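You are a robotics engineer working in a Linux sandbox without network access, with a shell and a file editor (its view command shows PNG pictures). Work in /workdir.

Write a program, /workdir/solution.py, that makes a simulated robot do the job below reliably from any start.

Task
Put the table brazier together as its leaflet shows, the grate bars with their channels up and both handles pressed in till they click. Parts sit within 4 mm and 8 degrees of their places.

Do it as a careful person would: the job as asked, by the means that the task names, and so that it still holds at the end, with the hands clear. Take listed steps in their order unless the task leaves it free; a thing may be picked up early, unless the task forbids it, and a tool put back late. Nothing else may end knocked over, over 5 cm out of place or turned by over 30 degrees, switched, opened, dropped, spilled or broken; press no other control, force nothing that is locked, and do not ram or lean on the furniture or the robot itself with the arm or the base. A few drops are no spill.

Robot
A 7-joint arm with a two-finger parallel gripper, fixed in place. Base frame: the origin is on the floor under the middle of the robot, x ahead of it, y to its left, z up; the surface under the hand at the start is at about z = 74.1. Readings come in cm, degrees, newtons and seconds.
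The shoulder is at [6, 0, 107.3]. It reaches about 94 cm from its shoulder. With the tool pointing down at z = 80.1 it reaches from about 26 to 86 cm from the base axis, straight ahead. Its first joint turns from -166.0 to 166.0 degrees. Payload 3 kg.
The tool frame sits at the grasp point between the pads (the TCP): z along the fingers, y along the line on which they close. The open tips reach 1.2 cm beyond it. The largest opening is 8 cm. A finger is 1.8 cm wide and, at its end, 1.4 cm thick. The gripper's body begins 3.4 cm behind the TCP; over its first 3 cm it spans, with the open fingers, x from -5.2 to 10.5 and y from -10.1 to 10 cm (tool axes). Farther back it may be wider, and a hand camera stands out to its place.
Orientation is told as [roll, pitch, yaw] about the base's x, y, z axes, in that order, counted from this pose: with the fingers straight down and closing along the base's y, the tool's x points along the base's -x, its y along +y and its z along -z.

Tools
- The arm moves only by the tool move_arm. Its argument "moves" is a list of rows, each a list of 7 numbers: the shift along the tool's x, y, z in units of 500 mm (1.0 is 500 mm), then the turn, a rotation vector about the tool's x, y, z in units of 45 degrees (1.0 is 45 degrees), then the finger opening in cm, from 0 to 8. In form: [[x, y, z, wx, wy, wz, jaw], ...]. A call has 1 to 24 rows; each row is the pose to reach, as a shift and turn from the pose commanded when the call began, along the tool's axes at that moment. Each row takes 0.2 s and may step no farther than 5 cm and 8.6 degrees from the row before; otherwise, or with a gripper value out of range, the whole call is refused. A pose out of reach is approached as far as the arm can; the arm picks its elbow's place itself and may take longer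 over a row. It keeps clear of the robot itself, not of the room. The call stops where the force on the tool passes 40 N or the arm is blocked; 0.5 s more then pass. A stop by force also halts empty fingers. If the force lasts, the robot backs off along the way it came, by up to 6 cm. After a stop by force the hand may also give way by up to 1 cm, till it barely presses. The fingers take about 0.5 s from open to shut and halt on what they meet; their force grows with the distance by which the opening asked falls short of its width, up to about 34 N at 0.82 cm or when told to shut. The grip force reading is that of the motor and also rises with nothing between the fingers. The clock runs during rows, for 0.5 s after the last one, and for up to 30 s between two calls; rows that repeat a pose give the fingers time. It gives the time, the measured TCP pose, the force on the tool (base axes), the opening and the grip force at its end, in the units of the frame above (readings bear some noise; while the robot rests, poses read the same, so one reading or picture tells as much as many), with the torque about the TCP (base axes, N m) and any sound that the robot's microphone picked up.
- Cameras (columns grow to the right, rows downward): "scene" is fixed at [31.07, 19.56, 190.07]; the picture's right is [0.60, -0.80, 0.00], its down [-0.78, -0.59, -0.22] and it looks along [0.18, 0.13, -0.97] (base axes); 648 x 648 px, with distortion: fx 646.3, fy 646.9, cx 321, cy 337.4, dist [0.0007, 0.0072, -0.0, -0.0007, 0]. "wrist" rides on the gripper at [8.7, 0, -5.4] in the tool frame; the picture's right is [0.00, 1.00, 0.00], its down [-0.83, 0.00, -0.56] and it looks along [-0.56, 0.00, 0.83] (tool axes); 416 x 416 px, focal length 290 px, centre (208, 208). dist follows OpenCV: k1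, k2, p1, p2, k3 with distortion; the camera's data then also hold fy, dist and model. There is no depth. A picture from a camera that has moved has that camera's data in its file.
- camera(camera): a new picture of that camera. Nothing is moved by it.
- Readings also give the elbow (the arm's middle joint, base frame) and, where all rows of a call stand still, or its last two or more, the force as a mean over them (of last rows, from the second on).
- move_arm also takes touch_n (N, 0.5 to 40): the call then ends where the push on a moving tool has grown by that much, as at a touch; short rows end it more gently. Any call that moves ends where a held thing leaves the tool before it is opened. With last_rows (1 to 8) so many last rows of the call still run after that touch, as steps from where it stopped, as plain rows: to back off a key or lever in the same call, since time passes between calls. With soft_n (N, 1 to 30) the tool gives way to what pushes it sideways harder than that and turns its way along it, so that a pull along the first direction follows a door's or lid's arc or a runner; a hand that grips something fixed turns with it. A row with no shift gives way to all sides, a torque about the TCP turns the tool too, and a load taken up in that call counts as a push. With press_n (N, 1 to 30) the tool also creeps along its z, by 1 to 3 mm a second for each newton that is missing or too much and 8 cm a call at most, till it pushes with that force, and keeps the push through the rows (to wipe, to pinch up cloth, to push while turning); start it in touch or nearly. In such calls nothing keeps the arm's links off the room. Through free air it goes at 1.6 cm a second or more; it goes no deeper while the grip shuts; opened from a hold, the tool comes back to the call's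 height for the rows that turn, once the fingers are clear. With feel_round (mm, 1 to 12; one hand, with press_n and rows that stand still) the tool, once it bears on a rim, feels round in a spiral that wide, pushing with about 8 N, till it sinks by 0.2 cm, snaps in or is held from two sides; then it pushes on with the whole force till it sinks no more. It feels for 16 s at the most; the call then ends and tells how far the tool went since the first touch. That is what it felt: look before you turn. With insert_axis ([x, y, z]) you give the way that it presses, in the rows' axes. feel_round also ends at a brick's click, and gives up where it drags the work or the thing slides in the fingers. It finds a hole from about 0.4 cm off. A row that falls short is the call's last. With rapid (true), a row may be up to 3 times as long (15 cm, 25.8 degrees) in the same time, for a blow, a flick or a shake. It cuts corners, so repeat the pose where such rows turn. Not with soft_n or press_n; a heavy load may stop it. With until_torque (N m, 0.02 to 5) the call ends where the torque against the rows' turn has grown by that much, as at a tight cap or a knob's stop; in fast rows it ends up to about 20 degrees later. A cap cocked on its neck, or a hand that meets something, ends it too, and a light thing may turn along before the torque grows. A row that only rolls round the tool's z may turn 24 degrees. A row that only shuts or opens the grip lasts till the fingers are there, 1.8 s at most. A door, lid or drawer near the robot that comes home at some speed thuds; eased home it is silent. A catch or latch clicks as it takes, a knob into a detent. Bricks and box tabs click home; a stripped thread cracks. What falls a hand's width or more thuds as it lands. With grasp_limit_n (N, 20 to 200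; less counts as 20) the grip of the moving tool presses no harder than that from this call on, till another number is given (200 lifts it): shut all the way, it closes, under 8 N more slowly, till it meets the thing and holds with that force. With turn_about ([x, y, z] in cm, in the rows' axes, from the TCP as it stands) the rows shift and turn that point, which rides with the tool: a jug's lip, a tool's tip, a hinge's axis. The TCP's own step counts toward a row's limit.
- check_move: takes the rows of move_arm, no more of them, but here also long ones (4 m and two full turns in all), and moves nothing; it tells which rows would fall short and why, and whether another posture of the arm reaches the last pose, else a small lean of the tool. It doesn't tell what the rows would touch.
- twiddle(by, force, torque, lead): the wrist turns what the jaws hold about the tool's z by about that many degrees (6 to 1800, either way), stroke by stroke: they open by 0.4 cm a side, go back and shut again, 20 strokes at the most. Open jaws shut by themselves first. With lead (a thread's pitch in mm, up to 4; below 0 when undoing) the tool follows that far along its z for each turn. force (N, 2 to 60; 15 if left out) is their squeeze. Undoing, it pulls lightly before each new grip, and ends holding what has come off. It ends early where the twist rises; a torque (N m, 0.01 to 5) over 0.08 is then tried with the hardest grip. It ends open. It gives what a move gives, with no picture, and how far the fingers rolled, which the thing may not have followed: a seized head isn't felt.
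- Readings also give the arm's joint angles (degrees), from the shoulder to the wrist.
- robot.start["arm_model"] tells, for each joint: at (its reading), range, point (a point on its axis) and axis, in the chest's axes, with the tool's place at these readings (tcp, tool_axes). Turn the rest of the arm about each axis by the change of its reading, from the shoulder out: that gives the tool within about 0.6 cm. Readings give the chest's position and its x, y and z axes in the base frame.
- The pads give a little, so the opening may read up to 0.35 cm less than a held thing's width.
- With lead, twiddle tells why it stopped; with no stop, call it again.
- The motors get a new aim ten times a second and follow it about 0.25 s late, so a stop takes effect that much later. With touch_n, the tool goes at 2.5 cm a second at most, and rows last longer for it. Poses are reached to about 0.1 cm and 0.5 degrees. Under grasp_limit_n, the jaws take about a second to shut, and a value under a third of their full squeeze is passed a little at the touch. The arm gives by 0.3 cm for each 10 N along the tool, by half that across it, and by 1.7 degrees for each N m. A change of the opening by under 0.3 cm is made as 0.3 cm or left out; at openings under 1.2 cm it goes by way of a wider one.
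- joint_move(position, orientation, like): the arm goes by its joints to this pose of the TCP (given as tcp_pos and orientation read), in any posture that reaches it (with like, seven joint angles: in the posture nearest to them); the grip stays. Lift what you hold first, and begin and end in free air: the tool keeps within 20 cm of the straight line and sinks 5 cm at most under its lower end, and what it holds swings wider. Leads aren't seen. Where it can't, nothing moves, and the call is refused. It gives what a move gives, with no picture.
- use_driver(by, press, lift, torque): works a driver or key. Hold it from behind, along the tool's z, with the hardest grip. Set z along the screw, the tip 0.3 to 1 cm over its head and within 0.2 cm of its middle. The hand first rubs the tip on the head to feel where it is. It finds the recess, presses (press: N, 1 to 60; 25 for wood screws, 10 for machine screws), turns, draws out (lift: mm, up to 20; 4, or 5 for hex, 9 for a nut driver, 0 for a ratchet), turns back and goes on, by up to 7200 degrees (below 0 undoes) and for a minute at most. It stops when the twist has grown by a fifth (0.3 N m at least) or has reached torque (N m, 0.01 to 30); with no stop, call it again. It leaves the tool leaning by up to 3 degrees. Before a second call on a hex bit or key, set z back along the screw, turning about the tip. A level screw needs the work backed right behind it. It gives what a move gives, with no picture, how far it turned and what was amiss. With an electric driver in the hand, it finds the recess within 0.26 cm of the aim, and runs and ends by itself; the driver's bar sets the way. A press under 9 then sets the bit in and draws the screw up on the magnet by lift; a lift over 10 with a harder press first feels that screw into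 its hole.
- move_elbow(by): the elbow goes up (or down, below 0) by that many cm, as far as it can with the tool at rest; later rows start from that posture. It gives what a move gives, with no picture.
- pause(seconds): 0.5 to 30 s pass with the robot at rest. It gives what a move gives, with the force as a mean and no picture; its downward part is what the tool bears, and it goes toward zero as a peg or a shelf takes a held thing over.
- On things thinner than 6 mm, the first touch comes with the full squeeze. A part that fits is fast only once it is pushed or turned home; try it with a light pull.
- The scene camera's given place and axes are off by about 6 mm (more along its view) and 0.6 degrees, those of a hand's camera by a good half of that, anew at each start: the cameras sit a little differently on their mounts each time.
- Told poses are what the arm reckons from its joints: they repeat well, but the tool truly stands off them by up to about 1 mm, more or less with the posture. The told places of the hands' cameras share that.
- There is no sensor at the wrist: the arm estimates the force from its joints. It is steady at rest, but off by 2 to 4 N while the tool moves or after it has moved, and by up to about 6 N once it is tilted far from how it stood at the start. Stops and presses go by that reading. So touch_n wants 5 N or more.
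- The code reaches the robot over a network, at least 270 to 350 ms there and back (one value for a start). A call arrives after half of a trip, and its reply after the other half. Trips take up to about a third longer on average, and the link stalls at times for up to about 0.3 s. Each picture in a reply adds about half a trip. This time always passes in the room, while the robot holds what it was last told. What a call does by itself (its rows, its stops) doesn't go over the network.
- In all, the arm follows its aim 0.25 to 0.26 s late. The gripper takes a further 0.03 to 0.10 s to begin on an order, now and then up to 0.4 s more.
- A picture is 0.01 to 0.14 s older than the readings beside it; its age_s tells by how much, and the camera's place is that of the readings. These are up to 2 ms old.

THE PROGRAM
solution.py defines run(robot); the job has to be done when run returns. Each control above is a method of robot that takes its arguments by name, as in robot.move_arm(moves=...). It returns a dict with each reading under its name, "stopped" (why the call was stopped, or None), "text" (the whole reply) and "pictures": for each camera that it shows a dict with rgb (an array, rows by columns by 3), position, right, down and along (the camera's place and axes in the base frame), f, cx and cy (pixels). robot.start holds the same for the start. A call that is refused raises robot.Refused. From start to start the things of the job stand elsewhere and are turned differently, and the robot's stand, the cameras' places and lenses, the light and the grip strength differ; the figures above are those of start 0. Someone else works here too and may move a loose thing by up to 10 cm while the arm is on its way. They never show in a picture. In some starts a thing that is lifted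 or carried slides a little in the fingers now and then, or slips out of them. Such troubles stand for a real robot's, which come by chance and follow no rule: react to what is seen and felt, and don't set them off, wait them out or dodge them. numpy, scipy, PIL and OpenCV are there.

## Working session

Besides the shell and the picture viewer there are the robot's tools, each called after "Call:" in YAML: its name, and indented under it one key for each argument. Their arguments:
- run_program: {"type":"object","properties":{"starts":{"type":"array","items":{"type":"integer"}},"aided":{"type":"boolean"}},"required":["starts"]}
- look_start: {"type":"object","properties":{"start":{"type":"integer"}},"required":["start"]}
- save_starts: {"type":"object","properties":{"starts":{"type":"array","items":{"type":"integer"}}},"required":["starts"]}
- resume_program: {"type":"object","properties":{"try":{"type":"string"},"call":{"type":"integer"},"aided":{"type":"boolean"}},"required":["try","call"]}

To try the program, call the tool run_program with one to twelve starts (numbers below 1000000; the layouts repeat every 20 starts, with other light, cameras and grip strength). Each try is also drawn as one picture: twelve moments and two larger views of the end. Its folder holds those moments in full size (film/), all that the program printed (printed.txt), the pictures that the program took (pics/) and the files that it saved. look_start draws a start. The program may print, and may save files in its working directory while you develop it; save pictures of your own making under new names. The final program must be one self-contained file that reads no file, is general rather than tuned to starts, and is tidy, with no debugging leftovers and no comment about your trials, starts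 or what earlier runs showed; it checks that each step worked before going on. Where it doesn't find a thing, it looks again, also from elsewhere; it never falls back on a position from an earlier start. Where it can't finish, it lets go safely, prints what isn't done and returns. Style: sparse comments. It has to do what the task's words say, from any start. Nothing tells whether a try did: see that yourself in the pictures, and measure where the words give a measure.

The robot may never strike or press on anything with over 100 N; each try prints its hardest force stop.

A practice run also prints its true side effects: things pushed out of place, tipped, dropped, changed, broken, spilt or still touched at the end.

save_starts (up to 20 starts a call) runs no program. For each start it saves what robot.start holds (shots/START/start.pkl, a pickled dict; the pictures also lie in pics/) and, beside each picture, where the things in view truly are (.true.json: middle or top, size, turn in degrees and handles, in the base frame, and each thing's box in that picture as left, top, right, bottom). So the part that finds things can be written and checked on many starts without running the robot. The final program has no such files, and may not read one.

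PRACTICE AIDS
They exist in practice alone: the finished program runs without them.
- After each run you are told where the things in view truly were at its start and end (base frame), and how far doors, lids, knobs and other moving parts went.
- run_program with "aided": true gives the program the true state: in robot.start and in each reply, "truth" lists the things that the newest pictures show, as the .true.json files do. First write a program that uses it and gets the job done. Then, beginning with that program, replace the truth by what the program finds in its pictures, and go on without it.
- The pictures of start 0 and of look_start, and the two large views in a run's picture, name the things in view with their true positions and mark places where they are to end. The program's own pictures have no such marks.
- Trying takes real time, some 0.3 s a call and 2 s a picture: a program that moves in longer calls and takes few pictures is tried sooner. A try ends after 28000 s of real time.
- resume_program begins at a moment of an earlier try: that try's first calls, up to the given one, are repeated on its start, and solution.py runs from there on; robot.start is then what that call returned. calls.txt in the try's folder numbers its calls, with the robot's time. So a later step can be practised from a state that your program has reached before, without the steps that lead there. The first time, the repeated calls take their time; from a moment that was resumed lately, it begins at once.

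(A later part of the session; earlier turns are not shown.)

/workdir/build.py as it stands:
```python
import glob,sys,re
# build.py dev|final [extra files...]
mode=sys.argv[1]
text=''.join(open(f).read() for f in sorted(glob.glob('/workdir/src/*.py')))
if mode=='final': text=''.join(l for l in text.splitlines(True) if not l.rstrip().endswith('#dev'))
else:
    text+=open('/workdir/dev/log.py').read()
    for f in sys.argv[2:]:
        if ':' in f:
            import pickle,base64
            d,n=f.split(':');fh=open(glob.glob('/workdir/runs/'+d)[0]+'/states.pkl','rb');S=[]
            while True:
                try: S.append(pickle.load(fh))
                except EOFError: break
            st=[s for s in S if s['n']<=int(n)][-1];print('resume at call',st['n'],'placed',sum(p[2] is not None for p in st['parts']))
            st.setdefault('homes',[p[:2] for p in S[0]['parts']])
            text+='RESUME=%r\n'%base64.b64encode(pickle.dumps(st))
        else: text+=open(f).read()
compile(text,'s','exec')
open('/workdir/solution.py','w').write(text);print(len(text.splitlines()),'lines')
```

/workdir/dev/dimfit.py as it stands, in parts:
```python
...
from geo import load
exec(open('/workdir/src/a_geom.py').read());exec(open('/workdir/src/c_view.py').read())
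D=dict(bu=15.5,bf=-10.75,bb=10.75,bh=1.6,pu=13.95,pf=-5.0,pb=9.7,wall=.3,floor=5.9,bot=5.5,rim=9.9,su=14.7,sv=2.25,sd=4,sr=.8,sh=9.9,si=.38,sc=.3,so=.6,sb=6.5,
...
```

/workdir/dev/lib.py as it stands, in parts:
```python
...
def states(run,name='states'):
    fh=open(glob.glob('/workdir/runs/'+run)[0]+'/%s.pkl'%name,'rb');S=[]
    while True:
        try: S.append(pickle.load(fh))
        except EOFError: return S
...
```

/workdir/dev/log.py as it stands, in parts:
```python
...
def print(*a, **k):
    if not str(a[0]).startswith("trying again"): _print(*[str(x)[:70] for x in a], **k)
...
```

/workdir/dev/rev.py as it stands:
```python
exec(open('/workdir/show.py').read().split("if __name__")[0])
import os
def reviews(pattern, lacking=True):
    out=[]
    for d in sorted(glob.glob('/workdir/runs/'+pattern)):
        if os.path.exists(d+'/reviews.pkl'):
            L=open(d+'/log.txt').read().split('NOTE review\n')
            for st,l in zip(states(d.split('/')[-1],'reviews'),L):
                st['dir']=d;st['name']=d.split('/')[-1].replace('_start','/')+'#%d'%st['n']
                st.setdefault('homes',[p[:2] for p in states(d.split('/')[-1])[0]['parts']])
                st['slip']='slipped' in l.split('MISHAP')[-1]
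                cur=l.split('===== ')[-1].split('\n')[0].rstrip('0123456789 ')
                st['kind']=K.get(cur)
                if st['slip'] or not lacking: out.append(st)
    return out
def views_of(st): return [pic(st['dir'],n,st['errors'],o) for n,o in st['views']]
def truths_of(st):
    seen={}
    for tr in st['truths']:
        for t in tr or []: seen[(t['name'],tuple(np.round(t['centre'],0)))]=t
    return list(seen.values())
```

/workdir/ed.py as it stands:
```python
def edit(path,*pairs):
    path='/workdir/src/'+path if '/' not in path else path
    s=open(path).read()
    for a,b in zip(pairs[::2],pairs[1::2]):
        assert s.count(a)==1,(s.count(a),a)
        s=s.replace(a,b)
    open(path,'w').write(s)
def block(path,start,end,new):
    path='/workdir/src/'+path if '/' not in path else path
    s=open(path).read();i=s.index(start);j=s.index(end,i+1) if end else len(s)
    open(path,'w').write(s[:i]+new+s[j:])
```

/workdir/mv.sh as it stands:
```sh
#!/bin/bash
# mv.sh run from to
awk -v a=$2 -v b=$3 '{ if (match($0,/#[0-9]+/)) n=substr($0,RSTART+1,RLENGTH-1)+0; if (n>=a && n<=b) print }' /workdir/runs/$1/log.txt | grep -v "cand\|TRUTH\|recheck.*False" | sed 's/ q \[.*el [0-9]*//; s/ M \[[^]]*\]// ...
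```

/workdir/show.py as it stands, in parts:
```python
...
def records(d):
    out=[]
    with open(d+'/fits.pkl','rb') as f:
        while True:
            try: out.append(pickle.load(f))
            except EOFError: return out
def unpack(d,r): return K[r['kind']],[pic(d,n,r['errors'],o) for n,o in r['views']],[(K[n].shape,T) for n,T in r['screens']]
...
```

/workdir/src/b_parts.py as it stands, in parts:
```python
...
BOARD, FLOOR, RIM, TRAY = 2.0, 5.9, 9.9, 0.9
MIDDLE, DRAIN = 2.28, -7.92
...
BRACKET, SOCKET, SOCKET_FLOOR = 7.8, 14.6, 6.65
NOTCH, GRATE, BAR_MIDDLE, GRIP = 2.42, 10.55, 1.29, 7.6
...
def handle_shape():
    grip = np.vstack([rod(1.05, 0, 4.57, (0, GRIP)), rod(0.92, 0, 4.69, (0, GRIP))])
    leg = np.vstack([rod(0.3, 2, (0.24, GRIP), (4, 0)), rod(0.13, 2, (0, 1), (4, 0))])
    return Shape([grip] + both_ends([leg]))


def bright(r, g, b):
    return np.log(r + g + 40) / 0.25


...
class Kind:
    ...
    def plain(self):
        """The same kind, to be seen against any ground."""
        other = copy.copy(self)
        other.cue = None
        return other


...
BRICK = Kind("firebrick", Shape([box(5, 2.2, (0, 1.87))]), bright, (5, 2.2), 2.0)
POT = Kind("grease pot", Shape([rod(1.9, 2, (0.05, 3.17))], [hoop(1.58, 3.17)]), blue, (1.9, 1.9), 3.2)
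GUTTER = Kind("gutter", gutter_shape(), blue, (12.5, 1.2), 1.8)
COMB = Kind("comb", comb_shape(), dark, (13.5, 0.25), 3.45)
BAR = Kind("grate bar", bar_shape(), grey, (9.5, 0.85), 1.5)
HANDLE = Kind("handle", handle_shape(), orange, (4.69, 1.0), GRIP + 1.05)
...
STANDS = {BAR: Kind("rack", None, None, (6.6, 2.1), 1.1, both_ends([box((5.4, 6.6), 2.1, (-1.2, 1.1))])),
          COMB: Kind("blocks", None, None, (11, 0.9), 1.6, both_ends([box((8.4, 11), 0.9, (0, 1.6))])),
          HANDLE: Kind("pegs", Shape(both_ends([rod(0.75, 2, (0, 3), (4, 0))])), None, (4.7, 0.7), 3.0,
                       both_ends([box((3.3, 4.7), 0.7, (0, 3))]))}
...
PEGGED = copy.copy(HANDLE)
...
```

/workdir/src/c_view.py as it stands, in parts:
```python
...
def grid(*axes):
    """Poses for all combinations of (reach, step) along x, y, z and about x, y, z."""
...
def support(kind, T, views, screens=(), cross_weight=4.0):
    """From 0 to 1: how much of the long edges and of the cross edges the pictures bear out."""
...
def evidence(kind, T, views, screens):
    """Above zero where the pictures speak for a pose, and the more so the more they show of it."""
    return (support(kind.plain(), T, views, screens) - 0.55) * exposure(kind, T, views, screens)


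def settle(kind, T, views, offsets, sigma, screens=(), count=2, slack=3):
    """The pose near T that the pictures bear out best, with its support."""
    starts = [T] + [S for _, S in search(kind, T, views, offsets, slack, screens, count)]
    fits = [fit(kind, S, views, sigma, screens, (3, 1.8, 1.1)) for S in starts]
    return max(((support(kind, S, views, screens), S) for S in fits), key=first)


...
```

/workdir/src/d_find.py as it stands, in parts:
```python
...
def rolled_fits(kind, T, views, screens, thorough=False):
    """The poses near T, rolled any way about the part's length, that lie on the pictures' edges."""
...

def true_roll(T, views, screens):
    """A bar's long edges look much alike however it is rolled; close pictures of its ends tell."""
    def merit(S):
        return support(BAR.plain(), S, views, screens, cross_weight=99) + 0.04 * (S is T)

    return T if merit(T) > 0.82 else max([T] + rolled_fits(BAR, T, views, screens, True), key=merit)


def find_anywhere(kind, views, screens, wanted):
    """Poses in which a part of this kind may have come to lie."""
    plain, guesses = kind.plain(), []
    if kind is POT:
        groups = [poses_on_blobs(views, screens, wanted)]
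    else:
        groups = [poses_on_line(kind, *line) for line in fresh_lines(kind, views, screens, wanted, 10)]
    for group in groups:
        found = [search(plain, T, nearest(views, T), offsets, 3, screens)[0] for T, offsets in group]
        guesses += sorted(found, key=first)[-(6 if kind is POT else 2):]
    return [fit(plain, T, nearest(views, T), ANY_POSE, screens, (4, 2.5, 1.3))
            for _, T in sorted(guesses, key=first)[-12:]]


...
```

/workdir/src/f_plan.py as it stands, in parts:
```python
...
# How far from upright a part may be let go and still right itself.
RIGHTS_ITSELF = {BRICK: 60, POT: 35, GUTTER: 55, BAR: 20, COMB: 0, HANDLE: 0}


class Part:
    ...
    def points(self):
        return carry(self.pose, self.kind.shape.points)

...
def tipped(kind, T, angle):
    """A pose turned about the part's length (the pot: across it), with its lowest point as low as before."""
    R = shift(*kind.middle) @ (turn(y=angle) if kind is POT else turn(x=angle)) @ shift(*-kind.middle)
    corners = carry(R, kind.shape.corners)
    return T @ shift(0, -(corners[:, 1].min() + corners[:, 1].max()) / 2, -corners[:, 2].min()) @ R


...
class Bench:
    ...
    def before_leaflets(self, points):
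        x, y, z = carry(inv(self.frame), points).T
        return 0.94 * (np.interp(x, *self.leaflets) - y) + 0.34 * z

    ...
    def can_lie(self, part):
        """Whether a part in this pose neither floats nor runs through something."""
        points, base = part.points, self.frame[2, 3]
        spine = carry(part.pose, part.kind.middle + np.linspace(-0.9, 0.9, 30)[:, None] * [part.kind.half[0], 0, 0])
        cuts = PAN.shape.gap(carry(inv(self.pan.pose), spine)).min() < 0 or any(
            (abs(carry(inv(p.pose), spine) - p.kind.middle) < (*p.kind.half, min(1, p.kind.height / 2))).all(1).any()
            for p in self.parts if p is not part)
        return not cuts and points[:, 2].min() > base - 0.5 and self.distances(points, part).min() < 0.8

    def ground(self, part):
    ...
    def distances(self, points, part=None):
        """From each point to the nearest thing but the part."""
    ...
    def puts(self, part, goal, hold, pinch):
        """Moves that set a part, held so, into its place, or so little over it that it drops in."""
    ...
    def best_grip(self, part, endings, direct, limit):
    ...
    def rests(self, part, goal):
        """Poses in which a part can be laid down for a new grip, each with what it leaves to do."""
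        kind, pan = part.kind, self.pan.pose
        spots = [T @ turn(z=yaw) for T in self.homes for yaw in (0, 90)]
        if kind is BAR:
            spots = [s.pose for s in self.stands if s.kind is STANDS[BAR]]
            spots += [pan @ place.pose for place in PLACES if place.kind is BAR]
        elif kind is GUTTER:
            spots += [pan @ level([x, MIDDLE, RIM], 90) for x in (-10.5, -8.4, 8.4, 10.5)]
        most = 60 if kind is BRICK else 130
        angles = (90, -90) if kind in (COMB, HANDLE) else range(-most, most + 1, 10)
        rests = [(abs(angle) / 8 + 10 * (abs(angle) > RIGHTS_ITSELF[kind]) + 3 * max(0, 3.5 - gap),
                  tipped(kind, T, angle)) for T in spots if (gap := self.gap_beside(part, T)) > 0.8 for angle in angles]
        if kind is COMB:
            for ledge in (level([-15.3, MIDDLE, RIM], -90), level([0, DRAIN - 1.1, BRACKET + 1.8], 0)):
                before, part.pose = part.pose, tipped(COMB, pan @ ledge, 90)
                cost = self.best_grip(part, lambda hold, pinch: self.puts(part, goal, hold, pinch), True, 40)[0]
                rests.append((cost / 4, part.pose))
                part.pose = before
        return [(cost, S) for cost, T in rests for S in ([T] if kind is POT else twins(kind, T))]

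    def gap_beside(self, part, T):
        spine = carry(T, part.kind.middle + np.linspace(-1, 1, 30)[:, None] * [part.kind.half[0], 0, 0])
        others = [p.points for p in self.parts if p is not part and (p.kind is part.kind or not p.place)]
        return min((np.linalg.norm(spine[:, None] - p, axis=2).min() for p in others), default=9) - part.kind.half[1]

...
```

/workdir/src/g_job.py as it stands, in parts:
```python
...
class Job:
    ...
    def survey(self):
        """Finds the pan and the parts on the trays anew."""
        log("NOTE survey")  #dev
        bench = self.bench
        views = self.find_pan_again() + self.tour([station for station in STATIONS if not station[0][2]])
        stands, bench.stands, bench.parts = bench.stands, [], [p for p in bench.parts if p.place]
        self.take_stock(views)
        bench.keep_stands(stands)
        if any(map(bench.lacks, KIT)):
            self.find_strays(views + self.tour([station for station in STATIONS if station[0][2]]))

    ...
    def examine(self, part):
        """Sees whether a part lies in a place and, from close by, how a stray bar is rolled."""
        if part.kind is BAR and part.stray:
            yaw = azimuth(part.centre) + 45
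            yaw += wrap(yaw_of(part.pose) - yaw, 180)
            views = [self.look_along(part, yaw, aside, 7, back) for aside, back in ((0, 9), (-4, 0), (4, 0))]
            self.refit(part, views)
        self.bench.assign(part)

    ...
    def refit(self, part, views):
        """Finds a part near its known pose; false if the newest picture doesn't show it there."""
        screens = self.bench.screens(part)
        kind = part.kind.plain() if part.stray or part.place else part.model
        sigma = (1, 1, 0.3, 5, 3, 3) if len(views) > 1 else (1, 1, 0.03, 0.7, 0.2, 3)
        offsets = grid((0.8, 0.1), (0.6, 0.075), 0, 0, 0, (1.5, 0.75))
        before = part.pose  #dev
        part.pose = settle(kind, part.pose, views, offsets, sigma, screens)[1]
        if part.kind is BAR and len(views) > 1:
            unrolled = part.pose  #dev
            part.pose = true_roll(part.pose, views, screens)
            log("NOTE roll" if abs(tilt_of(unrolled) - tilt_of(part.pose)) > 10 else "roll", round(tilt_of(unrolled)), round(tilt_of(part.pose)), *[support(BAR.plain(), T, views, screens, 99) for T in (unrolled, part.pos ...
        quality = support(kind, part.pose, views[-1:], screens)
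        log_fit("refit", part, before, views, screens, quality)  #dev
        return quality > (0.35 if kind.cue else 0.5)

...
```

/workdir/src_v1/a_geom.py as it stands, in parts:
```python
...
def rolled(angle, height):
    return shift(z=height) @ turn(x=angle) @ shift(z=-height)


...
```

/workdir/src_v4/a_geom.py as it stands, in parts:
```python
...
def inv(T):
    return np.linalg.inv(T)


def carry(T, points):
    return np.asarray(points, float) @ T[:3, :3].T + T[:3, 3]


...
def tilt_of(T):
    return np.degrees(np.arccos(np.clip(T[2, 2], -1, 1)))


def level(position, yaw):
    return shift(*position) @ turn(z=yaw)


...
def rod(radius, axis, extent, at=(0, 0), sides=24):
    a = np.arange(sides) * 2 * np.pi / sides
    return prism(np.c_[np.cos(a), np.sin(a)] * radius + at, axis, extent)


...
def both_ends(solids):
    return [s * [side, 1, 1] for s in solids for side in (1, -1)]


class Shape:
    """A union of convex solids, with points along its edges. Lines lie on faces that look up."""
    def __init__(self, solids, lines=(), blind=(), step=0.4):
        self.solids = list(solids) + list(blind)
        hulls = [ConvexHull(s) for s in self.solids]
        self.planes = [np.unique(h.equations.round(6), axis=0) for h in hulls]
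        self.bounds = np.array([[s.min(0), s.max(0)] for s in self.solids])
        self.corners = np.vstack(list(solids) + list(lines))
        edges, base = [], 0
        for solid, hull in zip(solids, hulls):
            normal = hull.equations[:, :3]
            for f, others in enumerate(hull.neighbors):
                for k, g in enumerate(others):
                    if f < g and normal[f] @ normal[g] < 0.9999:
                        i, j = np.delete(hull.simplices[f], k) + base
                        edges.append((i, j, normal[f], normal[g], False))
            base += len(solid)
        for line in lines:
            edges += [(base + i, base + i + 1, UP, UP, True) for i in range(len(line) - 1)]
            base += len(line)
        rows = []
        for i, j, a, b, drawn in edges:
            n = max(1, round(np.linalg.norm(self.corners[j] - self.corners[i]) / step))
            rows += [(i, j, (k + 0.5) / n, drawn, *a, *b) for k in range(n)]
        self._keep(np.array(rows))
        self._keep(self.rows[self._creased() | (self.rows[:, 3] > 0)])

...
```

Call:
resume_program:
  try: "029_start19"
  call: 235
  aided: true

```text
start 19: the program ran to its end; ended at 1093 s after 266 calls; force stops 0; side effects: none; picture: runs/032_start19/film.png
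truly, at the start (base frame, cm): brazier pan middle [70.1, -3.5, 79.3], turned -94.0 degrees; grate bar middle [52.6, 29.4, 77.2], turned -10.0 degrees; grate bar middle [56.0, 28.8, 77.2], turned -10.0 degrees; grate bar middle [59.3, 28.2, 77.2], turned -10.0 degrees; grate bar middle [62.7, 27.6, 77.2], turned -10.0 degrees; grate bar middle [66.0, 27.1, 77.2], turned -10.0 degrees; grate bar middle [69.4, 26.5, 77.2], turned -10.0 degrees; grate bar middle [72.7, 25.9, 77.2], turned -10.0 degrees; grate bar middle [76.1, 25.3, 77.2], turned -10.0 degrees; grate bar middle [79.4, 24.8, 77.2], turned -10.0 degrees; grate comb middle [46.4, -1.3, 76.9], turned -97.0 degrees; grate comb middle [50.2, -1.8, 76.9], turned -97.0 degrees; grease gutter middle [42.0, -0.8, 76.1], turned -97.0 degrees; small firebrick middle [43.0, -34.2, 76.2], turned -4.0 degrees; small firebrick middle [50.6, -34.7, 76.2], turned -4.0 degrees; small firebrick middle [58.2, -35.2, 76.2], turned -4.0 degrees
truly, at the end (base frame, cm): brazier pan middle [70.2, -3.4, 79.3], turned -94.0 degrees; grate bar middle [70.7, -15.4, 85.6], turned -94.0 degrees; grate bar middle [70.8, -12.4, 85.6], turned -94.0 degrees; grate bar middle [71.1, -9.4, 85.6], turned -94.0 degrees; grate bar middle [71.2, -6.4, 85.6], turned -94.0 degrees; grate bar middle [71.4, -3.4, 85.6], turned -94.0 degrees; grate bar middle [71.7, -0.4, 85.6], turned -94.0 degrees; grate bar middle [71.8, 2.6, 85.6], turned -94.0 degrees; grate bar middle [72.1, 5.6, 85.6], turned -94.0 degrees; grate bar middle [72.2, 8.6, 85.6], turned -94.0 degrees; grate comb middle [78.3, -3.8, 84.1], turned -94.0 degrees; grate comb middle [66.5, -3.0, 84.1], turned -94.0 degrees; grease gutter middle [62.3, -2.8, 83.0], turned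 -94.0 degrees; small firebrick middle [73.0, 5.8, 81.2], turned -94.0 degrees; small firebrick middle [71.8, -12.9, 81.2], turned -94.0 degrees; small firebrick middle [72.7, -0.4, 81.2], turned -94.0 degrees
the brazier is assembled
```

```bash
cd /workdir; python3 sm.py '032*' x 2200; grep "^roll" runs/032*/log.txt | tr '\n' ';'; grep -h "recheck handle\|refit handle" runs/032*/log.txt | cut -c1-110; python3 - <<'EOF'
exec(open('/workdir/dev/lib.py').read())
for d in sorted(glob.glob('runs/023*')+glob.glob('runs/029*')):
    S=states(d[5:]);f={}
    for s in S: f.setdefault(sum(p[2] is not None for p in s['parts']),s['n'])
    print(d[5:],[f.get(k) for k in (0,4,5,6,8,12,17)])
EOF
python3 build.py dev 029_start12:511
```

```text
032_start19 (end handle 2 #501) | #245 sign grate bar 0.68; #261 found 0.93 [-31. -20. 3.] 0
roll 0 0 0.71 0.71;roll 0 0 0.77 0.77;roll 0 0 0.74 0.74;roll 0 0 0.75 0.75;roll 0 0 0.78 0.78;roll 0 0 0.74 0.74;roll 0 0 0.76 0.76;roll 0 0 0.74 0.74;roll 0 0 0.79 0.79;roll 0 0 0.72 0.72;roll 0 0 0.73 0.73;roll 0 0 0.75 0.75;roll 0 0 0.78 0.78;roll 0 0 0.75 0.75;roll 0 0 0.75 0.75;roll 0 0 0.75 0.75;roll 0 0 0.75 0.75;roll 0 0 0.71 0.71;roll 0 0 0.77 0.77;roll 0 0 0.76 0.76;roll 0 0 0.73 0.73;roll 0 0 0.7 0.7;roll 0 0 0.78 0.78;roll 0 0 0.74 0.74;roll 0 0 0.75 0.75;roll 0 0 0.71 0.71;roll 0 0 0.74 0.74;roll 0 0 0.73 0.73;roll 0 0 0.75 0.75;roll 0 0 0.73 0.73;roll 0 0 0.77 0.77;roll 0 0 0.77 0.77;roll 1 1 0.76 0.76; #451 refit handle moved [-0.04 -0.38  0.01 -2.72 -0.04 -0.59] support 0.53
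 #453 refit handle moved [ 0.12 -0.16 -0.   -1.27 -0.77  0.32] support 0.57
 #474 refit handle moved [-0.02 -0.05 -0.01 -0.41  0.25 -0.1 ] support 0.72
 #476 refit handle moved [-0.   -0.48  0.01 -3.24 -0.03 -0.42] support 0.59
 #478 refit handle moved [ 0.05 -0.14  0.03 -1.26 -0.44  0.27] support 0.55
 #500 refit handle moved [ 0.   -0.02 -0.   -0.06  0.04 -0.03] support 0.7
023_start61 [32, 115, 165, 191, 260, 340, 500]
023_start63 [32, 173, 198, 219, 287, 409, 511]
023_start66 [32, 155, 180, 201, 269, 349, 507]
023_start69 [32, 114, 139, 161, 229, 310, 411]
023_start71 [32, 115, 138, 159, 226, 306, 407]
023_start72 [32, 117, 142, 163, 232, 312, 413]
023_start74 [32, 114, 138, 159, 226, 306, 467]
023_start75 [36, 119, 142, 163, 231, 311, 413]
029_start11 [32, 117, 180, 202, 274, 433, 575]
029_start12 [32, 118, 143, 164, 232, 312, 432]
029_start19 [32, 141, 165, 186, 226, 401, None]
029_start36 [32, 127, 171, 197, 265, 488, 691]
resume at call 511 placed 17
2108 lines
```

Call:
resume_program:
  try: "029_start12"
  call: 511
  aided: true

```text
start 12: the program ran to its end; ended at 1742 s after 240 calls; force stops 1, the hardest at 40 N; side effects: none; picture: runs/033_start12/film.png
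truly, at the start (base frame, cm): brazier pan middle [58.4, 28.3, 78.0], turned -86.0 degrees; grate bar middle [33.9, 58.7, 75.9], turned 4.0 degrees; grate bar middle [37.3, 58.9, 75.9], turned 4.0 degrees; grate bar middle [40.7, 59.2, 75.9], turned 4.0 degrees; grate bar middle [44.1, 59.4, 75.9], turned 4.0 degrees; grate bar middle [47.4, 59.6, 75.9], turned 4.0 degrees; grate bar middle [50.8, 59.9, 75.9], turned 4.0 degrees; grate bar middle [54.2, 60.1, 75.9], turned 4.0 degrees; grate bar middle [57.6, 60.3, 75.9], turned 4.0 degrees; grate bar middle [61.0, 60.6, 75.9], turned 4.0 degrees; grate comb middle [39.6, 27.1, 75.7], turned -81.0 degrees; grate comb middle [43.4, 27.7, 75.7], turned -81.0 degrees; grease gutter middle [35.3, 26.5, 74.9], turned -81.0 degrees; small firebrick middle [40.0, -8.6, 74.9], turned -7.0 degrees; small firebrick middle [51.7, -8.1, 75.0], turned 7.0 degrees; small firebrick middle [59.2, -7.2, 75.0], turned 7.0 degrees
truly, at the end (base frame, cm): brazier pan middle [58.4, 28.3, 78.0], turned -86.0 degrees; grate bar middle [60.6, 16.5, 84.3], turned -86.0 degrees; grate bar middle [60.3, 19.5, 84.3], turned -86.0 degrees; grate bar middle [60.1, 22.5, 84.3], turned -86.0 degrees; grate bar middle [59.9, 25.4, 84.3], turned -86.0 degrees; grate bar middle [59.6, 28.4, 84.3], turned -86.0 degrees; grate bar middle [59.4, 31.4, 84.3], turned -86.0 degrees; grate bar middle [59.2, 34.4, 84.3], turned -86.0 degrees; grate bar middle [59.1, 37.4, 84.3], turned 94.0 degrees; grate bar middle [58.9, 40.4, 84.3], turned -86.0 degrees; grate comb middle [66.6, 29.0, 82.9], turned -86.0 degrees; grate comb middle [54.8, 28.1, 82.9], turned -86.0 degrees; grease gutter middle [50.5, 27.7, 81.8], turned -86.0 degrees; small firebrick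 middle [61.3, 19.1, 80.0], turned -86.0 degrees; small firebrick middle [59.9, 37.8, 80.0], turned -86.0 degrees; small firebrick middle [60.5, 31.6, 80.0], turned -86.0 degrees
not done: handle 1, handle 2
```

```bash
cd /workdir; python3 sm.py '033*' x 2200; ./mv.sh 033_start12 511 620 | grep -v "jaw 8.0\|pan pan" | head -70
```

```text
033_start12 (end handle 1 #751) | [handle 1] #527 lay [40. -2. 2.] 91 lean 6; #533 unwind; #547 sign handle 0.1; #558 survey; #589 sign handle 0; #589 no handle was found; #589 survey; #621 sign handle -0.48; #621 no handle was found; #621 survey; #653 sign handle -0.42; #653 no handle was found; #653 survey; #685 sign handle 0; #685 no handle was found; #685 survey; #717 sign handle -0.99; #717 no handle was found; #717 survey; #749 sign handle -1.07; #749 no handle was found
NOTE review
 recheck handle 0.67 98.48 True None
===== handle 1
plan 30.2 [180. 0.] [0. 0.74 -6. ]
 lean 2.43 wrist -43.68 30.51 1.8 [1.25 2.32]
 mv#522 t1156.8 n24 [41.8 6.63 78.2 ] [0. 2.3 11.7] F [-0.3 -0.5 -0.9] jaw 1.8 1.77 0.1 {'stops so far': '1, the hardest at 40 N'}
 mv#523 t1158.4 n4 [41.78 6.6 76.76] [0. 2.2 11.6] F [0.6 0.2 -1.6] jaw 1.8 1.77 0.1 {'stops so far': '1, the hardest at 40 N'}
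 mv#524 t1160.1 n4 [41.75 6.53 75.29] [0. 2.2 11.6] F [-0.2 -0.8 -1.5] jaw 1.8 1.77 0.1 {'touch_n': 7} {'stops so far': '1, the hardest at 40 N'}
 mv#525 t1161.5 n2 [41.76 6.53 75.25] [-0.2 2.6 11.9] F [-0.4 0.3 -1.2] jaw 0.0 0.49 26.1 {'stops so far': '1, the hardest at 40 N'}
 mv#526 t1163.4 n5 [41.79 6.53 78.24] [-0.2 2.6 11.9] F [-1.4 0.7 -3. ] jaw 0.0 0.49 25.7 {'stops so far': '1, the hardest at 40 N'}
 #527 hold handle moved [0.04 0.3 0.08 -0.17 -0.22 -4.18] support 0.73
NOTE lay [40. -2. 2.] 91 lean 6
 mv#528 t1169.5 n21 [63.3 -7.71 78.7 ] [2.5 -4.9 95.8] F [0.1 0.1 -1.5] jaw 0.0 0.49 26.2 {'stops so far': '1, the hardest at 40 N'}
 #529 hold handle moved [-0.03 0.28 -0.11 2.34 0.16 -0.36] support 0.69
 mv#530 t1172.8 n8 [63.39 -7.62 75.83] [2.9 -2.8 96.3] F [-0.4 -0.2 -1.9] jaw 0.0 0.49 26.4 {'touch_n': 6} {'stops so far': '1, the hardest at 40 N'}
 mv#531 t1173.8 n1 [63.38 -7.63 75.84] [2.8 -2.8 96.3] F [-0.7 -0.1 -2.1] jaw 0.0 0.49 26.2 {'stops so far': '1, the hardest at 40 N'}
 mv#532 t1175.3 n2 [63.38 -7.63 75.84] [2.8 -2.8 96.3] F [-0.7 0.1 -1.7] jaw 1.2 1.2 0.1 {'stops so far': '1, the hardest at 40 N'}
 mv#533 t1177.5 n7 [63.5 -7.66 78.33] [2.8 -2.8 96.3] F [-0.5 0. -1.1] jaw 1.2 1.2 0.0 {'stops so far': '1, the hardest at 40 N'}
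NOTE unwind
 mv#535 t1181.9 n8 [63.54 -7.7 95.07] [2.8 -2.8 96.3] F [-0.4 -1.6 -2.2] jaw 1.2 1.2 0.0 {'stops so far': '1, the hardest at 40 N'}
 mv#536 t1186.0 n16 [49.68 -5.84 99.12] [-0.1 0.4 -7.5] F [0.7 -0.5 -1.2] jaw 1.2 1.2 0.0 {'stops so far': '1, the hardest at 40 N'}
NOTE review
NOTE sign handle 0.1
 #558 stray handle moved [-0. 0. 0. 0. 0. 0.] support 0.05
NOTE survey
NOTE sign handle 0
===== handle 1
MISHAP no handle was found
NOTE survey
```

```bash
cd /workdir; export OMP_NUM_THREADS=1 OPENBLAS_NUM_THREADS=1; python3 show.py 033_start12 527 529 541 543 552 558
```

```text
(no output)
```

View /workdir/v/a.png

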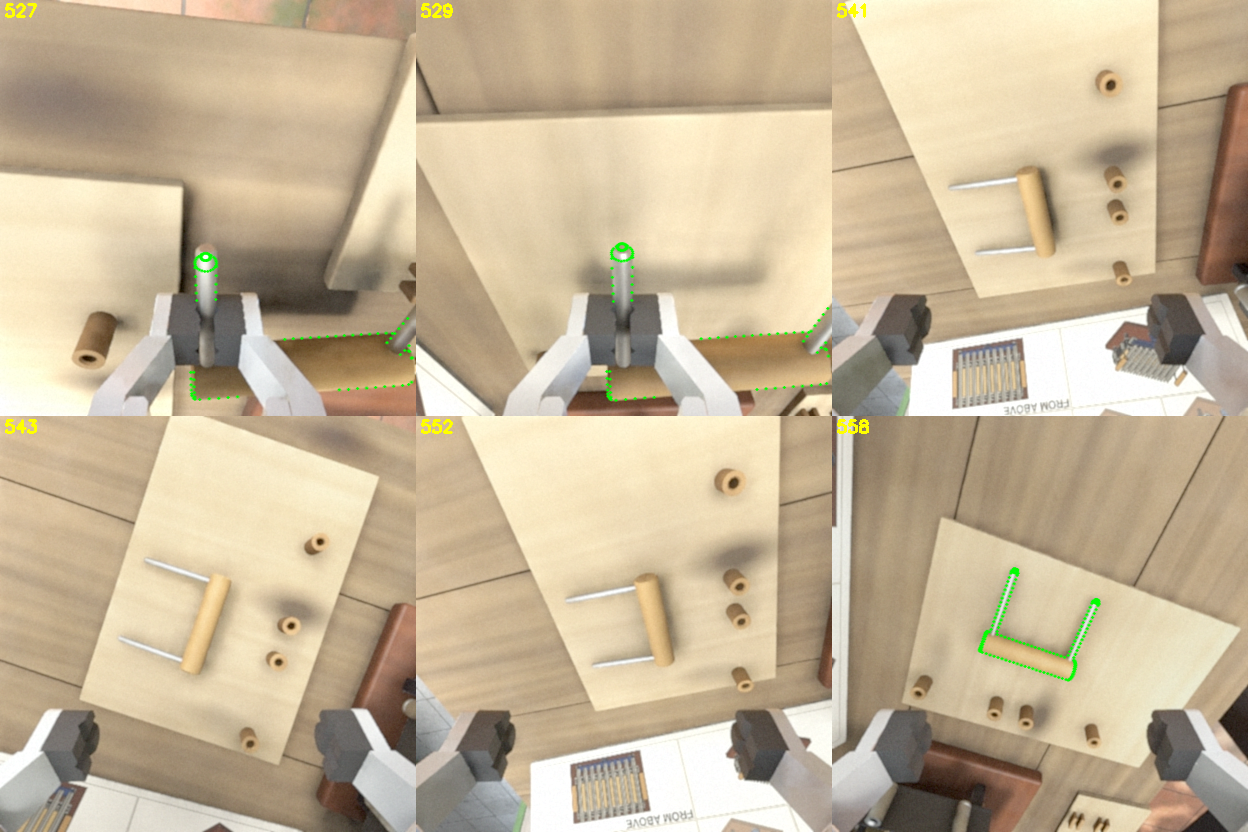

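```bash
cd /workdir; export OMP_NUM_THREADS=1 OPENBLAS_NUM_THREADS=1; cat > t43.py <<'EOF'
exec(open('/workdir/dev/rev.py').read())
Q={}
for d in sorted(glob.glob('runs/023*')+glob.glob('runs/026*')+glob.glob('runs/029*')+glob.glob('runs/03[23]*')):
    for r in records(d):
        if r['kind']!='handle' or len(r['views'])==1 and r['tag']=='refit': continue
        try: k,V,sc=unpack(d,r)
        except Exception: continue
        T=r['pose'];S=states(d[5:])[0];mounted=r['tag']=='refit' and T[2,3]<S['frame'][2,3]+3
        k=PEGGED if mounted else HANDLE.plain()
        if mounted: sc=[s for s in sc if s[0] is not STANDS[HANDLE].shape]
        q,T=settle(k,T,V,grid((.8,.1),(.6,.1)),[1,1,.3,5,3,3] if len(V)>1 else [.1,.1,.1,1,1,1],sc)
        Q.setdefault(r['tag']+'M'*int(mounted),[]).append(q)
        if mounted: Q.setdefault('tiltM',[]).append(tilt_of(T))
for k in Q: print(k,np.sort(Q[k]))
EOF
python3 t43.py; python3 - <<'EOF'
import sys; sys.path.insert(0,'/workdir')
from ed import *
edit('a_geom.py','''            n = max(1, round(np.linalg.norm(self.corners[j] - self.corners[i]) / step))
''','''            length = np.linalg.norm(self.corners[j] - self.corners[i])
            n = max(int(length > 0.1), round(length / step))
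''')
EOF
echo; python3 t43.py; python3 show.py 032_start19 451 453 476
```

```text
Traceback (most recent call last):
  File "/workdir/t43.py", line 4, in <module>
    for r in records(d):
             ~~~~~~~^^^
  File "<string>", line 10, in records
FileNotFoundError: [Errno 2] No such file or directory: 'runs/026_start0/fits.pkl'
Traceback (most recent call last):
  File "/workdir/t43.py", line 4, in <module>
    for r in records(d):
             ~~~~~~~^^^
  File "<string>", line 10, in records
FileNotFoundError: [Errno 2] No such file or directory: 'runs/026_start0/fits.pkl'
```

View /workdir/v/a.png

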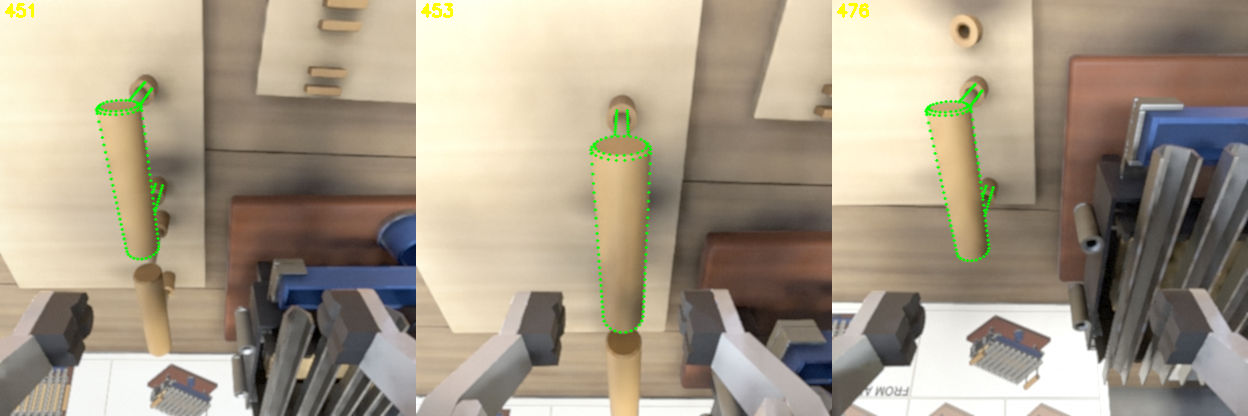

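```bash
cd /workdir; export OMP_NUM_THREADS=1 OPENBLAS_NUM_THREADS=1; sed -i "s/+glob.glob('runs\/026\*')//" t43.py; python3 t43.py; cp src/b_parts.py /tmp/b.py; python3 - <<'EOF'
import sys; sys.path.insert(0,'/workdir')
from ed import *
block('b_parts.py','def handle_shape():','def bright(','''def handle_shape():
    return Shape([rod(1.04, 0, 4.62, (0, GRIP))] + both_ends([rod(0.3, 2, (0.1, GRIP), (4, 0))]))


''')
EOF
echo; python3 t43.py
```

```text
refitM [0.48 0.5  0.51 0.52 0.53 0.58 0.58 0.6  0.6  0.61 0.63 0.63 0.63 0.64 0.64 0.65 0.66 0.66 0.68 0.68 0.69 0.69 0.7  0.71]
tiltM [0.12 0.12 0.16 0.16 0.17 0.17 0.18 0.19 0.2  0.21 0.22 0.22 0.25 0.29 0.3  0.37 0.37 0.41 0.7  1.68 2.81 3.18 3.19 3.4 ]
hold [0.6  0.68 0.71 0.73 0.73 0.74 0.74 0.76 0.76 0.77 0.77 0.78 0.79 0.79 0.79 0.8  0.8  0.8  0.8  0.8  0.8  0.8  0.81 0.81 0.81 0.81 0.82 0.83 0.83 0.84 0.84 0.84 0.84 0.85 0.85 0.86 0.87 0.87 0.89
 0.89]
refit [0.73 0.75 0.75 0.76 0.78 0.78 0.79 0.8  0.8  0.8  0.8  0.8  0.82 0.82 0.82 0.83 0.83 0.84 0.86 0.86 0.86 0.87]
stray [0.58 0.68 0.7  0.71 0.73 0.74 0.8  0.83]

refitM [0.44 0.48 0.49 0.49 0.51 0.56 0.57 0.58 0.59 0.6  0.61 0.61 0.62 0.62 0.63 0.63 0.63 0.65 0.67 0.67 0.68 0.68 0.69 0.69]
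tiltM [0.17 0.18 0.2  0.23 0.24 0.31 0.32 0.35 0.36 0.38 0.38 0.41 0.42 0.43 0.47 0.5  0.51 0.61 0.99 2.17 3.14 3.41 3.51 3.65]
hold [0.58 0.64 0.67 0.68 0.68 0.69 0.7  0.73 0.73 0.74 0.74 0.75 0.76 0.76 0.77 0.77 0.77 0.77 0.77 0.77 0.8  0.8  0.8  0.8  0.8  0.81 0.82 0.82 0.82 0.83 0.84 0.84 0.84 0.85 0.85 0.85 0.86 0.89 0.89
 0.89]
refit [0.72 0.76 0.76 0.76 0.76 0.77 0.78 0.79 0.79 0.79 0.79 0.8  0.8  0.81 0.81 0.81 0.83 0.83 0.83 0.84 0.84 0.85]
stray [0.58 0.67 0.7  0.7  0.71 0.72 0.8  0.84]
```

```bash
cd /workdir; cp /tmp/b.py src/b_parts.py; cat > /tmp/e.py <<'EOF'
import sys; sys.path.insert(0,'/workdir')
from ed import *
edit('c_view.py','''    return (support(kind.plain(), T, views, screens) - 0.55) * exposure''','''    chance = 0.45 if kind is HANDLE else 0.55
    return (support(kind.plain(), T, views, screens) - chance) * exposure''')
edit('g_job.py','[p for p in bench.parts if p.place]\n        self.take_stock','[p for p in bench.parts if p.place or p.stray]\n        self.take_stock')
EOF
python3 /tmp/e.py; python3 build.py dev 033_start12:533; tail -3 runs/033_start12/calls.txt; head -3 runs/033_start12/calls.txt
```

```text
resume at call 533 placed 17
2110 lines
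749 1723.0 s move_arm
750 1723.3 s camera
751 1742.0 s move_arm
1 2.5 s move_arm
2 2.8 s camera
3 5.2 s move_arm
```

Call:
resume_program:
  try: "033_start12"
  call: 533
  aided: true

```text
start 12: the program ran to its end; ended at 1787 s after 200 calls; force stops 0; side effects: none; picture: runs/034_start12/film.png
truly, at the start (base frame, cm): brazier pan middle [58.4, 28.3, 78.0], turned -86.0 degrees; grate bar middle [33.9, 58.7, 75.9], turned 4.0 degrees; grate bar middle [37.3, 58.9, 75.9], turned 4.0 degrees; grate bar middle [40.7, 59.2, 75.9], turned 4.0 degrees; grate bar middle [44.1, 59.4, 75.9], turned 4.0 degrees; grate bar middle [47.4, 59.6, 75.9], turned 4.0 degrees; grate bar middle [50.8, 59.9, 75.9], turned 4.0 degrees; grate bar middle [54.2, 60.1, 75.9], turned 4.0 degrees; grate bar middle [57.6, 60.3, 75.9], turned 4.0 degrees; grate bar middle [61.0, 60.6, 75.9], turned 4.0 degrees; grate comb middle [39.6, 27.1, 75.7], turned -81.0 degrees; grate comb middle [43.4, 27.7, 75.7], turned -81.0 degrees; grease gutter middle [35.3, 26.5, 74.9], turned -81.0 degrees; small firebrick middle [40.0, -8.6, 74.9], turned -7.0 degrees; small firebrick middle [51.7, -8.1, 75.0], turned 7.0 degrees; small firebrick middle [59.2, -7.2, 75.0], turned 7.0 degrees
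truly, at the end (base frame, cm): brazier pan middle [58.4, 28.3, 78.0], turned -86.0 degrees; grate bar middle [60.6, 16.5, 84.3], turned -86.0 degrees; grate bar middle [60.3, 19.5, 84.3], turned -86.0 degrees; grate bar middle [60.1, 22.5, 84.3], turned -86.0 degrees; grate bar middle [59.9, 25.4, 84.3], turned -86.0 degrees; grate bar middle [59.6, 28.4, 84.3], turned -86.0 degrees; grate bar middle [59.4, 31.4, 84.3], turned -86.0 degrees; grate bar middle [59.2, 34.4, 84.3], turned -86.0 degrees; grate bar middle [59.1, 37.4, 84.3], turned 94.0 degrees; grate bar middle [58.9, 40.4, 84.3], turned -86.0 degrees; grate comb middle [66.6, 29.0, 82.9], turned -86.0 degrees; grate comb middle [54.8, 28.1, 82.9], turned -86.0 degrees; grease gutter middle [50.5, 27.7, 81.8], turned -86.0 degrees; small firebrick middle [61.3, 19.1, 80.0], turned -86.0 degrees; small firebrick middle [59.9, 37.8, 80.0], turned -86.0 degrees; small firebrick middle [60.5, 31.6, 80.0], turned -86.0 degrees
not done: handle 1, handle 2
```

```bash
cd /workdir; python3 sm.py '034*' x 2200
```

```text
034_start12 (end handle 1 #733) | #0 unwind; #547 found 0.76 [36. -2. 1.] 74; [handle 1] #553 the handle can't be set down as it is held; #553 lay [44. 9. 2.] 90 lean 28; #570 sign handle 0.56; #582 found 0.63 [42. 20. 5.] 153; #599 lay [35. 3. 2.] 91 lean 45; #617 sign handle -0.05; #617 survey; #648 sign handle 0.08; #648 the hand can't get at the handle; #660 pan -0.3,0.4,0.7; #660 sign handle -0.56; #660 sign handle 0.53; #672 found 0.76 [42. 19. 5.] 162; #672 sign handle -0.06; #672 unsure handle True; #672 survey; #673 the hand met something on its way; #684 pan -0.1,-0.8,-0.0; #684 sign handle 0; #684 survey; #690 pan 0.3,0.4,-0.7; #715 sign handle -0.12; #721 the fingers did not get round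 the handle; #732 sign handle 0
```

```bash
cd /workdir; export OMP_NUM_THREADS=1 OPENBLAS_NUM_THREADS=1; ./mv.sh 034_start12 547 606 | grep -v "jaw 8.0\|pan pan" | sed "s/{'stops so.*//" | head -40;  python3 show.py 034_start12 553 555 564 599 601 613
```

```text
NOTE sign handle 0.75
 #547 stray handle moved [0. 0. 0. 0. -0. 0.] support 0.76
NOTE found 0.76 [36. -2. 1.] 74 
===== handle 1
plan 11.59 [70. 0.] [0. 0.02 28. ]
 lean 27.33 wrist -35.43 55.51 3.29 [0.65 0.82]
 mv#548 t1239.5 n21 [58.9 -4.06 79.34] [-0.1 27.5 6.7] F [0.1 1.2 -0.8] jaw 3.29 3.25 0.1 
 mv#549 t1241.1 n4 [58.85 -4.04 77.87] [-0.1 27.5 6.7] F [1.2 1.6 -1.5] jaw 3.29 3.25 0.1 
 mv#550 t1243.6 n8 [58.95 -4.07 75.5 ] [0. 27.4 6.8] F [-0.4 1. -0.4] jaw 3.29 3.25 0.0 {'touch_n': 7} stopped in row 8: touch
 mv#551 t1245.1 n2 [58.95 -4.07 75.5 ] [0. 27.4 6.8] F [0.3 0.9 -1.7] jaw 0.0 2.0 26.1 
 mv#552 t1247.1 n6 [58.9 -4.05 78.49] [0. 27.4 6.8] F [-0.5 1.1 -2.7] jaw 0.0 2.0 26.1 
 #553 hold handle moved [-0. -1.32 0.1 -9.92 0.11 0.05] support 0.66
MISHAP the handle can't be set down as it is held
===== handle 1
MISHAP the handle can't be set down as it is held
===== handle 1
NOTE lay [44. 9. 2.] 90 lean 28
 mv#554 t1250.0 n6 [65.94 -8.09 78.78] [-7.3 26.8 31.8] F [-0.8 0. -2.4] jaw 0.0 2.0 25.9 
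 #555 hold handle moved [-0.02 -0.28 0. -2.39 0.14 -0.1 ] support 0.59
 mv#556 t1253.2 n8 [65.91 -8.1 75.9 ] [-4.7 26.8 32.7] F [-0.5 1.5 -1.5] jaw 0.0 2.0 26.2 {'touch_n': 6} 
 mv#557 t1254.3 n1 [65.92 -8.09 75.92] [-4.8 26.7 32.7] F [-0.6 1.5 -1.5] jaw 0.0 2.0 26.2 
 mv#558 t1255.5 n2 [65.93 -8.09 75.92] [-4.8 26.7 32.7] F [-0.6 1.4 -0.9] jaw 2.69 2.7 0.0 
 mv#559 t1258.0 n8 [65.68 -7.72 79.39] [-4.8 26.7 32.7] F [-0.4 0.2 -2.3] jaw 2.69 2.7 0.1 
 mv#560 t1259.6 n4 [65.64 -7.76 87.03] [-4.7 26.7 32.7] F [-0.9 0.3 -1.5] jaw 2.69 2.7 0.1 
NOTE review
NOTE sign handle 0.56
 #582 stray handle moved [-0. -0. 0. 0. -0. -0.] support 0.63
NOTE found 0.63 [42. 20. 5.] 153 
===== handle 1
plan 35.96 [180. 0.] [0. 0.63 45. ]
NOTE review
 recheck handle 0.73 113.43 True None
===== handle 1
plan 35.96 [180. 0.] [0. 0.63 45. ]
 lean 20.3 wrist -6.92 67.92 1.8 [0.63 1.09]
 mv#594 t1374.1 n17 [53.55 51.66 79.32] [-0.2 20.2 89.1] F [-0.2 -0.3 -0.5] jaw 1.8 1.77 0.0 
 mv#595 t1375.7 n4 [53.64 51.59 77.88] [-0.2 20.2 89.1] F [0.1 0.5 -1.4] jaw 1.8 1.77 0.1 
 mv#596 t1377.4 n4 [53.62 51.64 76.31] [0.2 20.5 89.2] F [-0.4 1.1 -1.7] jaw 1.8 1.77 0.1 {'touch_n': 7} 
 mv#597 t1379.0 n2 [53.61 51.65 76.3 ] [0.1 20.5 89.3] F [-0.1 1.2 -1.9] jaw 0.0 0.49 25.7 
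 mv#598 t1381.0 n6 [53.61 51.66 79.32] [0.2 20.5 89.2] F [-1.5 1.2 -1.6] jaw 0.0 0.49 25.3 
```

View /workdir/v/a.png

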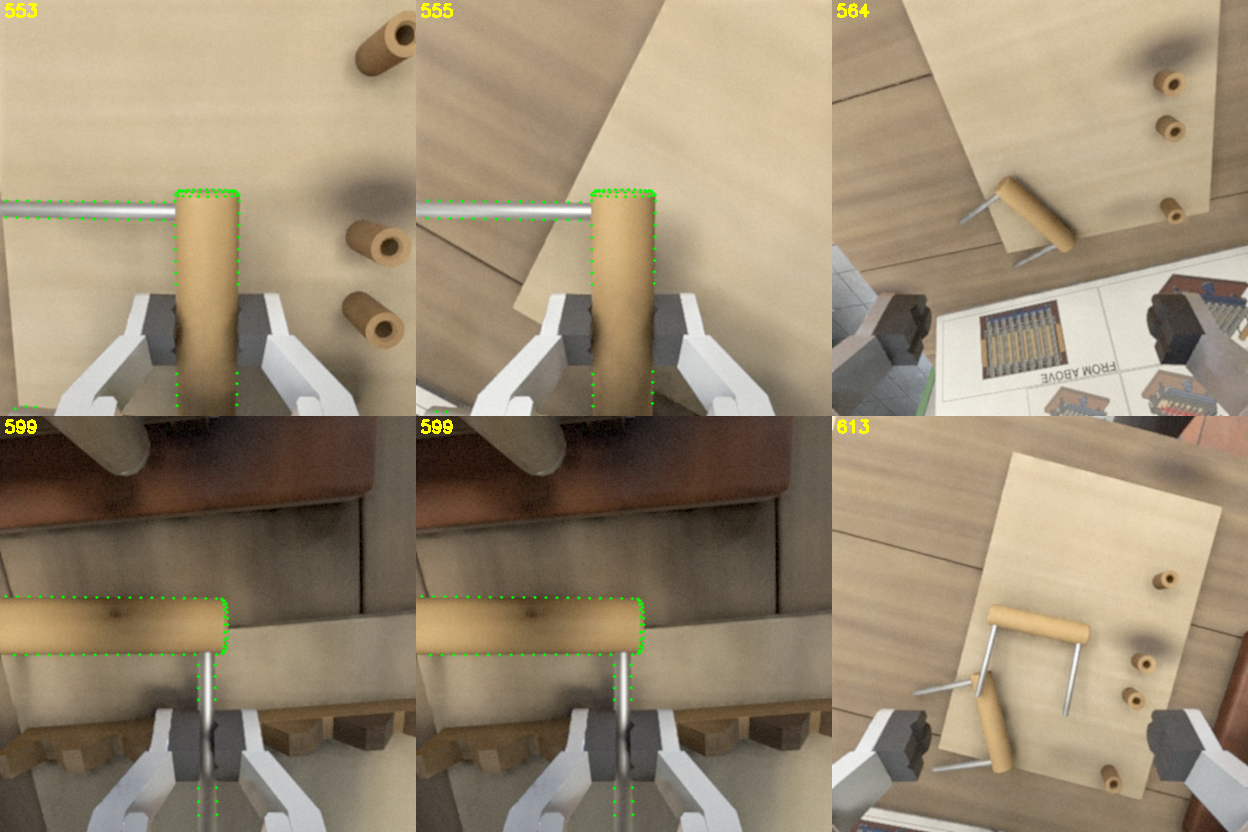

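```bash
cd /workdir; cat > /tmp/e.py <<'EOF'
import sys; sys.path.insert(0,'/workdir')
from ed import *
block('d_find.py','def true_roll(','def find_anywhere(','''def true_roll(kind, T, views, screens):
    """Long edges look much alike however a part is rolled; close pictures of the cross edges tell."""
    def merit(S):
        return support(kind.plain(), S, views, screens, cross_weight=99) + 0.04 * (S is T)

    return T if merit(T) > 0.8 else max([T] + rolled_fits(kind, T, views, screens, kind is BAR), key=merit)


''')
edit('g_job.py',
'''how a stray bar is rolled."""
        if part.kind is BAR and part.stray:''','''how a stray one is rolled."""
        if part.kind in (BAR, HANDLE) and part.stray:''',
'''        if part.kind is BAR and len(views) > 1:''','''        if len(views) > 1 and (part.kind is BAR or part.stray and tilt_of(part.pose) > 20):''',
'true_roll(part.pose, views, screens)','true_roll(part.kind, part.pose, views, screens)',
'support(BAR.plain(), T, views, screens, 99)','support(kind.plain(), T, views, screens, 99)')
edit('f_plan.py',
'''        return not cuts and points[:, 2].min() > base - 0.5 and self.distances(points, part).min() < 0.8
''','''        printed = carry(inv(self.frame), spine)[:, 1].mean() > 14 or self.before_leaflets(spine).min() < 0
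        return not (cuts or printed) and points[:, 2].min() > base - 0.5 and self.distances(points, part).min() < 0.8
''')
block('f_plan.py','        most = 60 if kind is BRICK else 130','        return [(cost, S) for cost, T in rests','''        spots = [(3 * max(0, 3.5 - gap), T) for T in spots if (gap := self.gap_beside(part, T)) > 0.8]
        if kind in LIES_FLAT:
            lies = [(cost, tipped(kind, T, side * LIES_FLAT[kind])) for cost, T in spots for side in (1, -1)]
            lies += [(0, tipped(COMB, pan @ ledge, 90)) for ledge in LEDGES if kind is COMB]
            rests = [(cost + self.outlook(part, T, goal) / 2, T) for cost, T in lies]
        else:
            most = 60 if kind is BRICK else 130
            rests = [(cost + abs(angle) / 8 + 10 * (abs(angle) > RIGHTS_ITSELF[kind]), tipped(kind, T, angle))
                     for cost, T in spots for angle in range(-most, most + 1, 10)]
''')
edit('f_plan.py','''    def gap_beside(''','''    def outlook(self, part, T, goal):
        """How awkward it would be to bring a part from this pose straight to the goal."""
        before, part.pose = part.pose, T
        cost = self.best_grip(part, lambda hold, pinch: self.puts(part, goal, hold, pinch), True, 40)[0]
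        part.pose = before
        return cost

    def gap_beside(''',
'''RIGHTS_ITSELF = {BRICK: 60, POT: 35, GUTTER: 55, BAR: 20, COMB: 0, HANDLE: 0}
''','''RIGHTS_ITSELF = {BRICK: 60, POT: 35, GUTTER: 55, BAR: 20}
LIES_FLAT = {COMB: 90, HANDLE: 84}

# Spots on the pan where a flat comb overhangs, so that a finger gets under it.
LEDGES = level([-15.3, MIDDLE, RIM], -90), level([0, DRAIN - 1.1, BRACKET + 1.8], 0)
''')
EOF
python3 /tmp/e.py; python3 build.py dev 033_start12:533
```

```text
resume at call 533 placed 17
2121 lines
```

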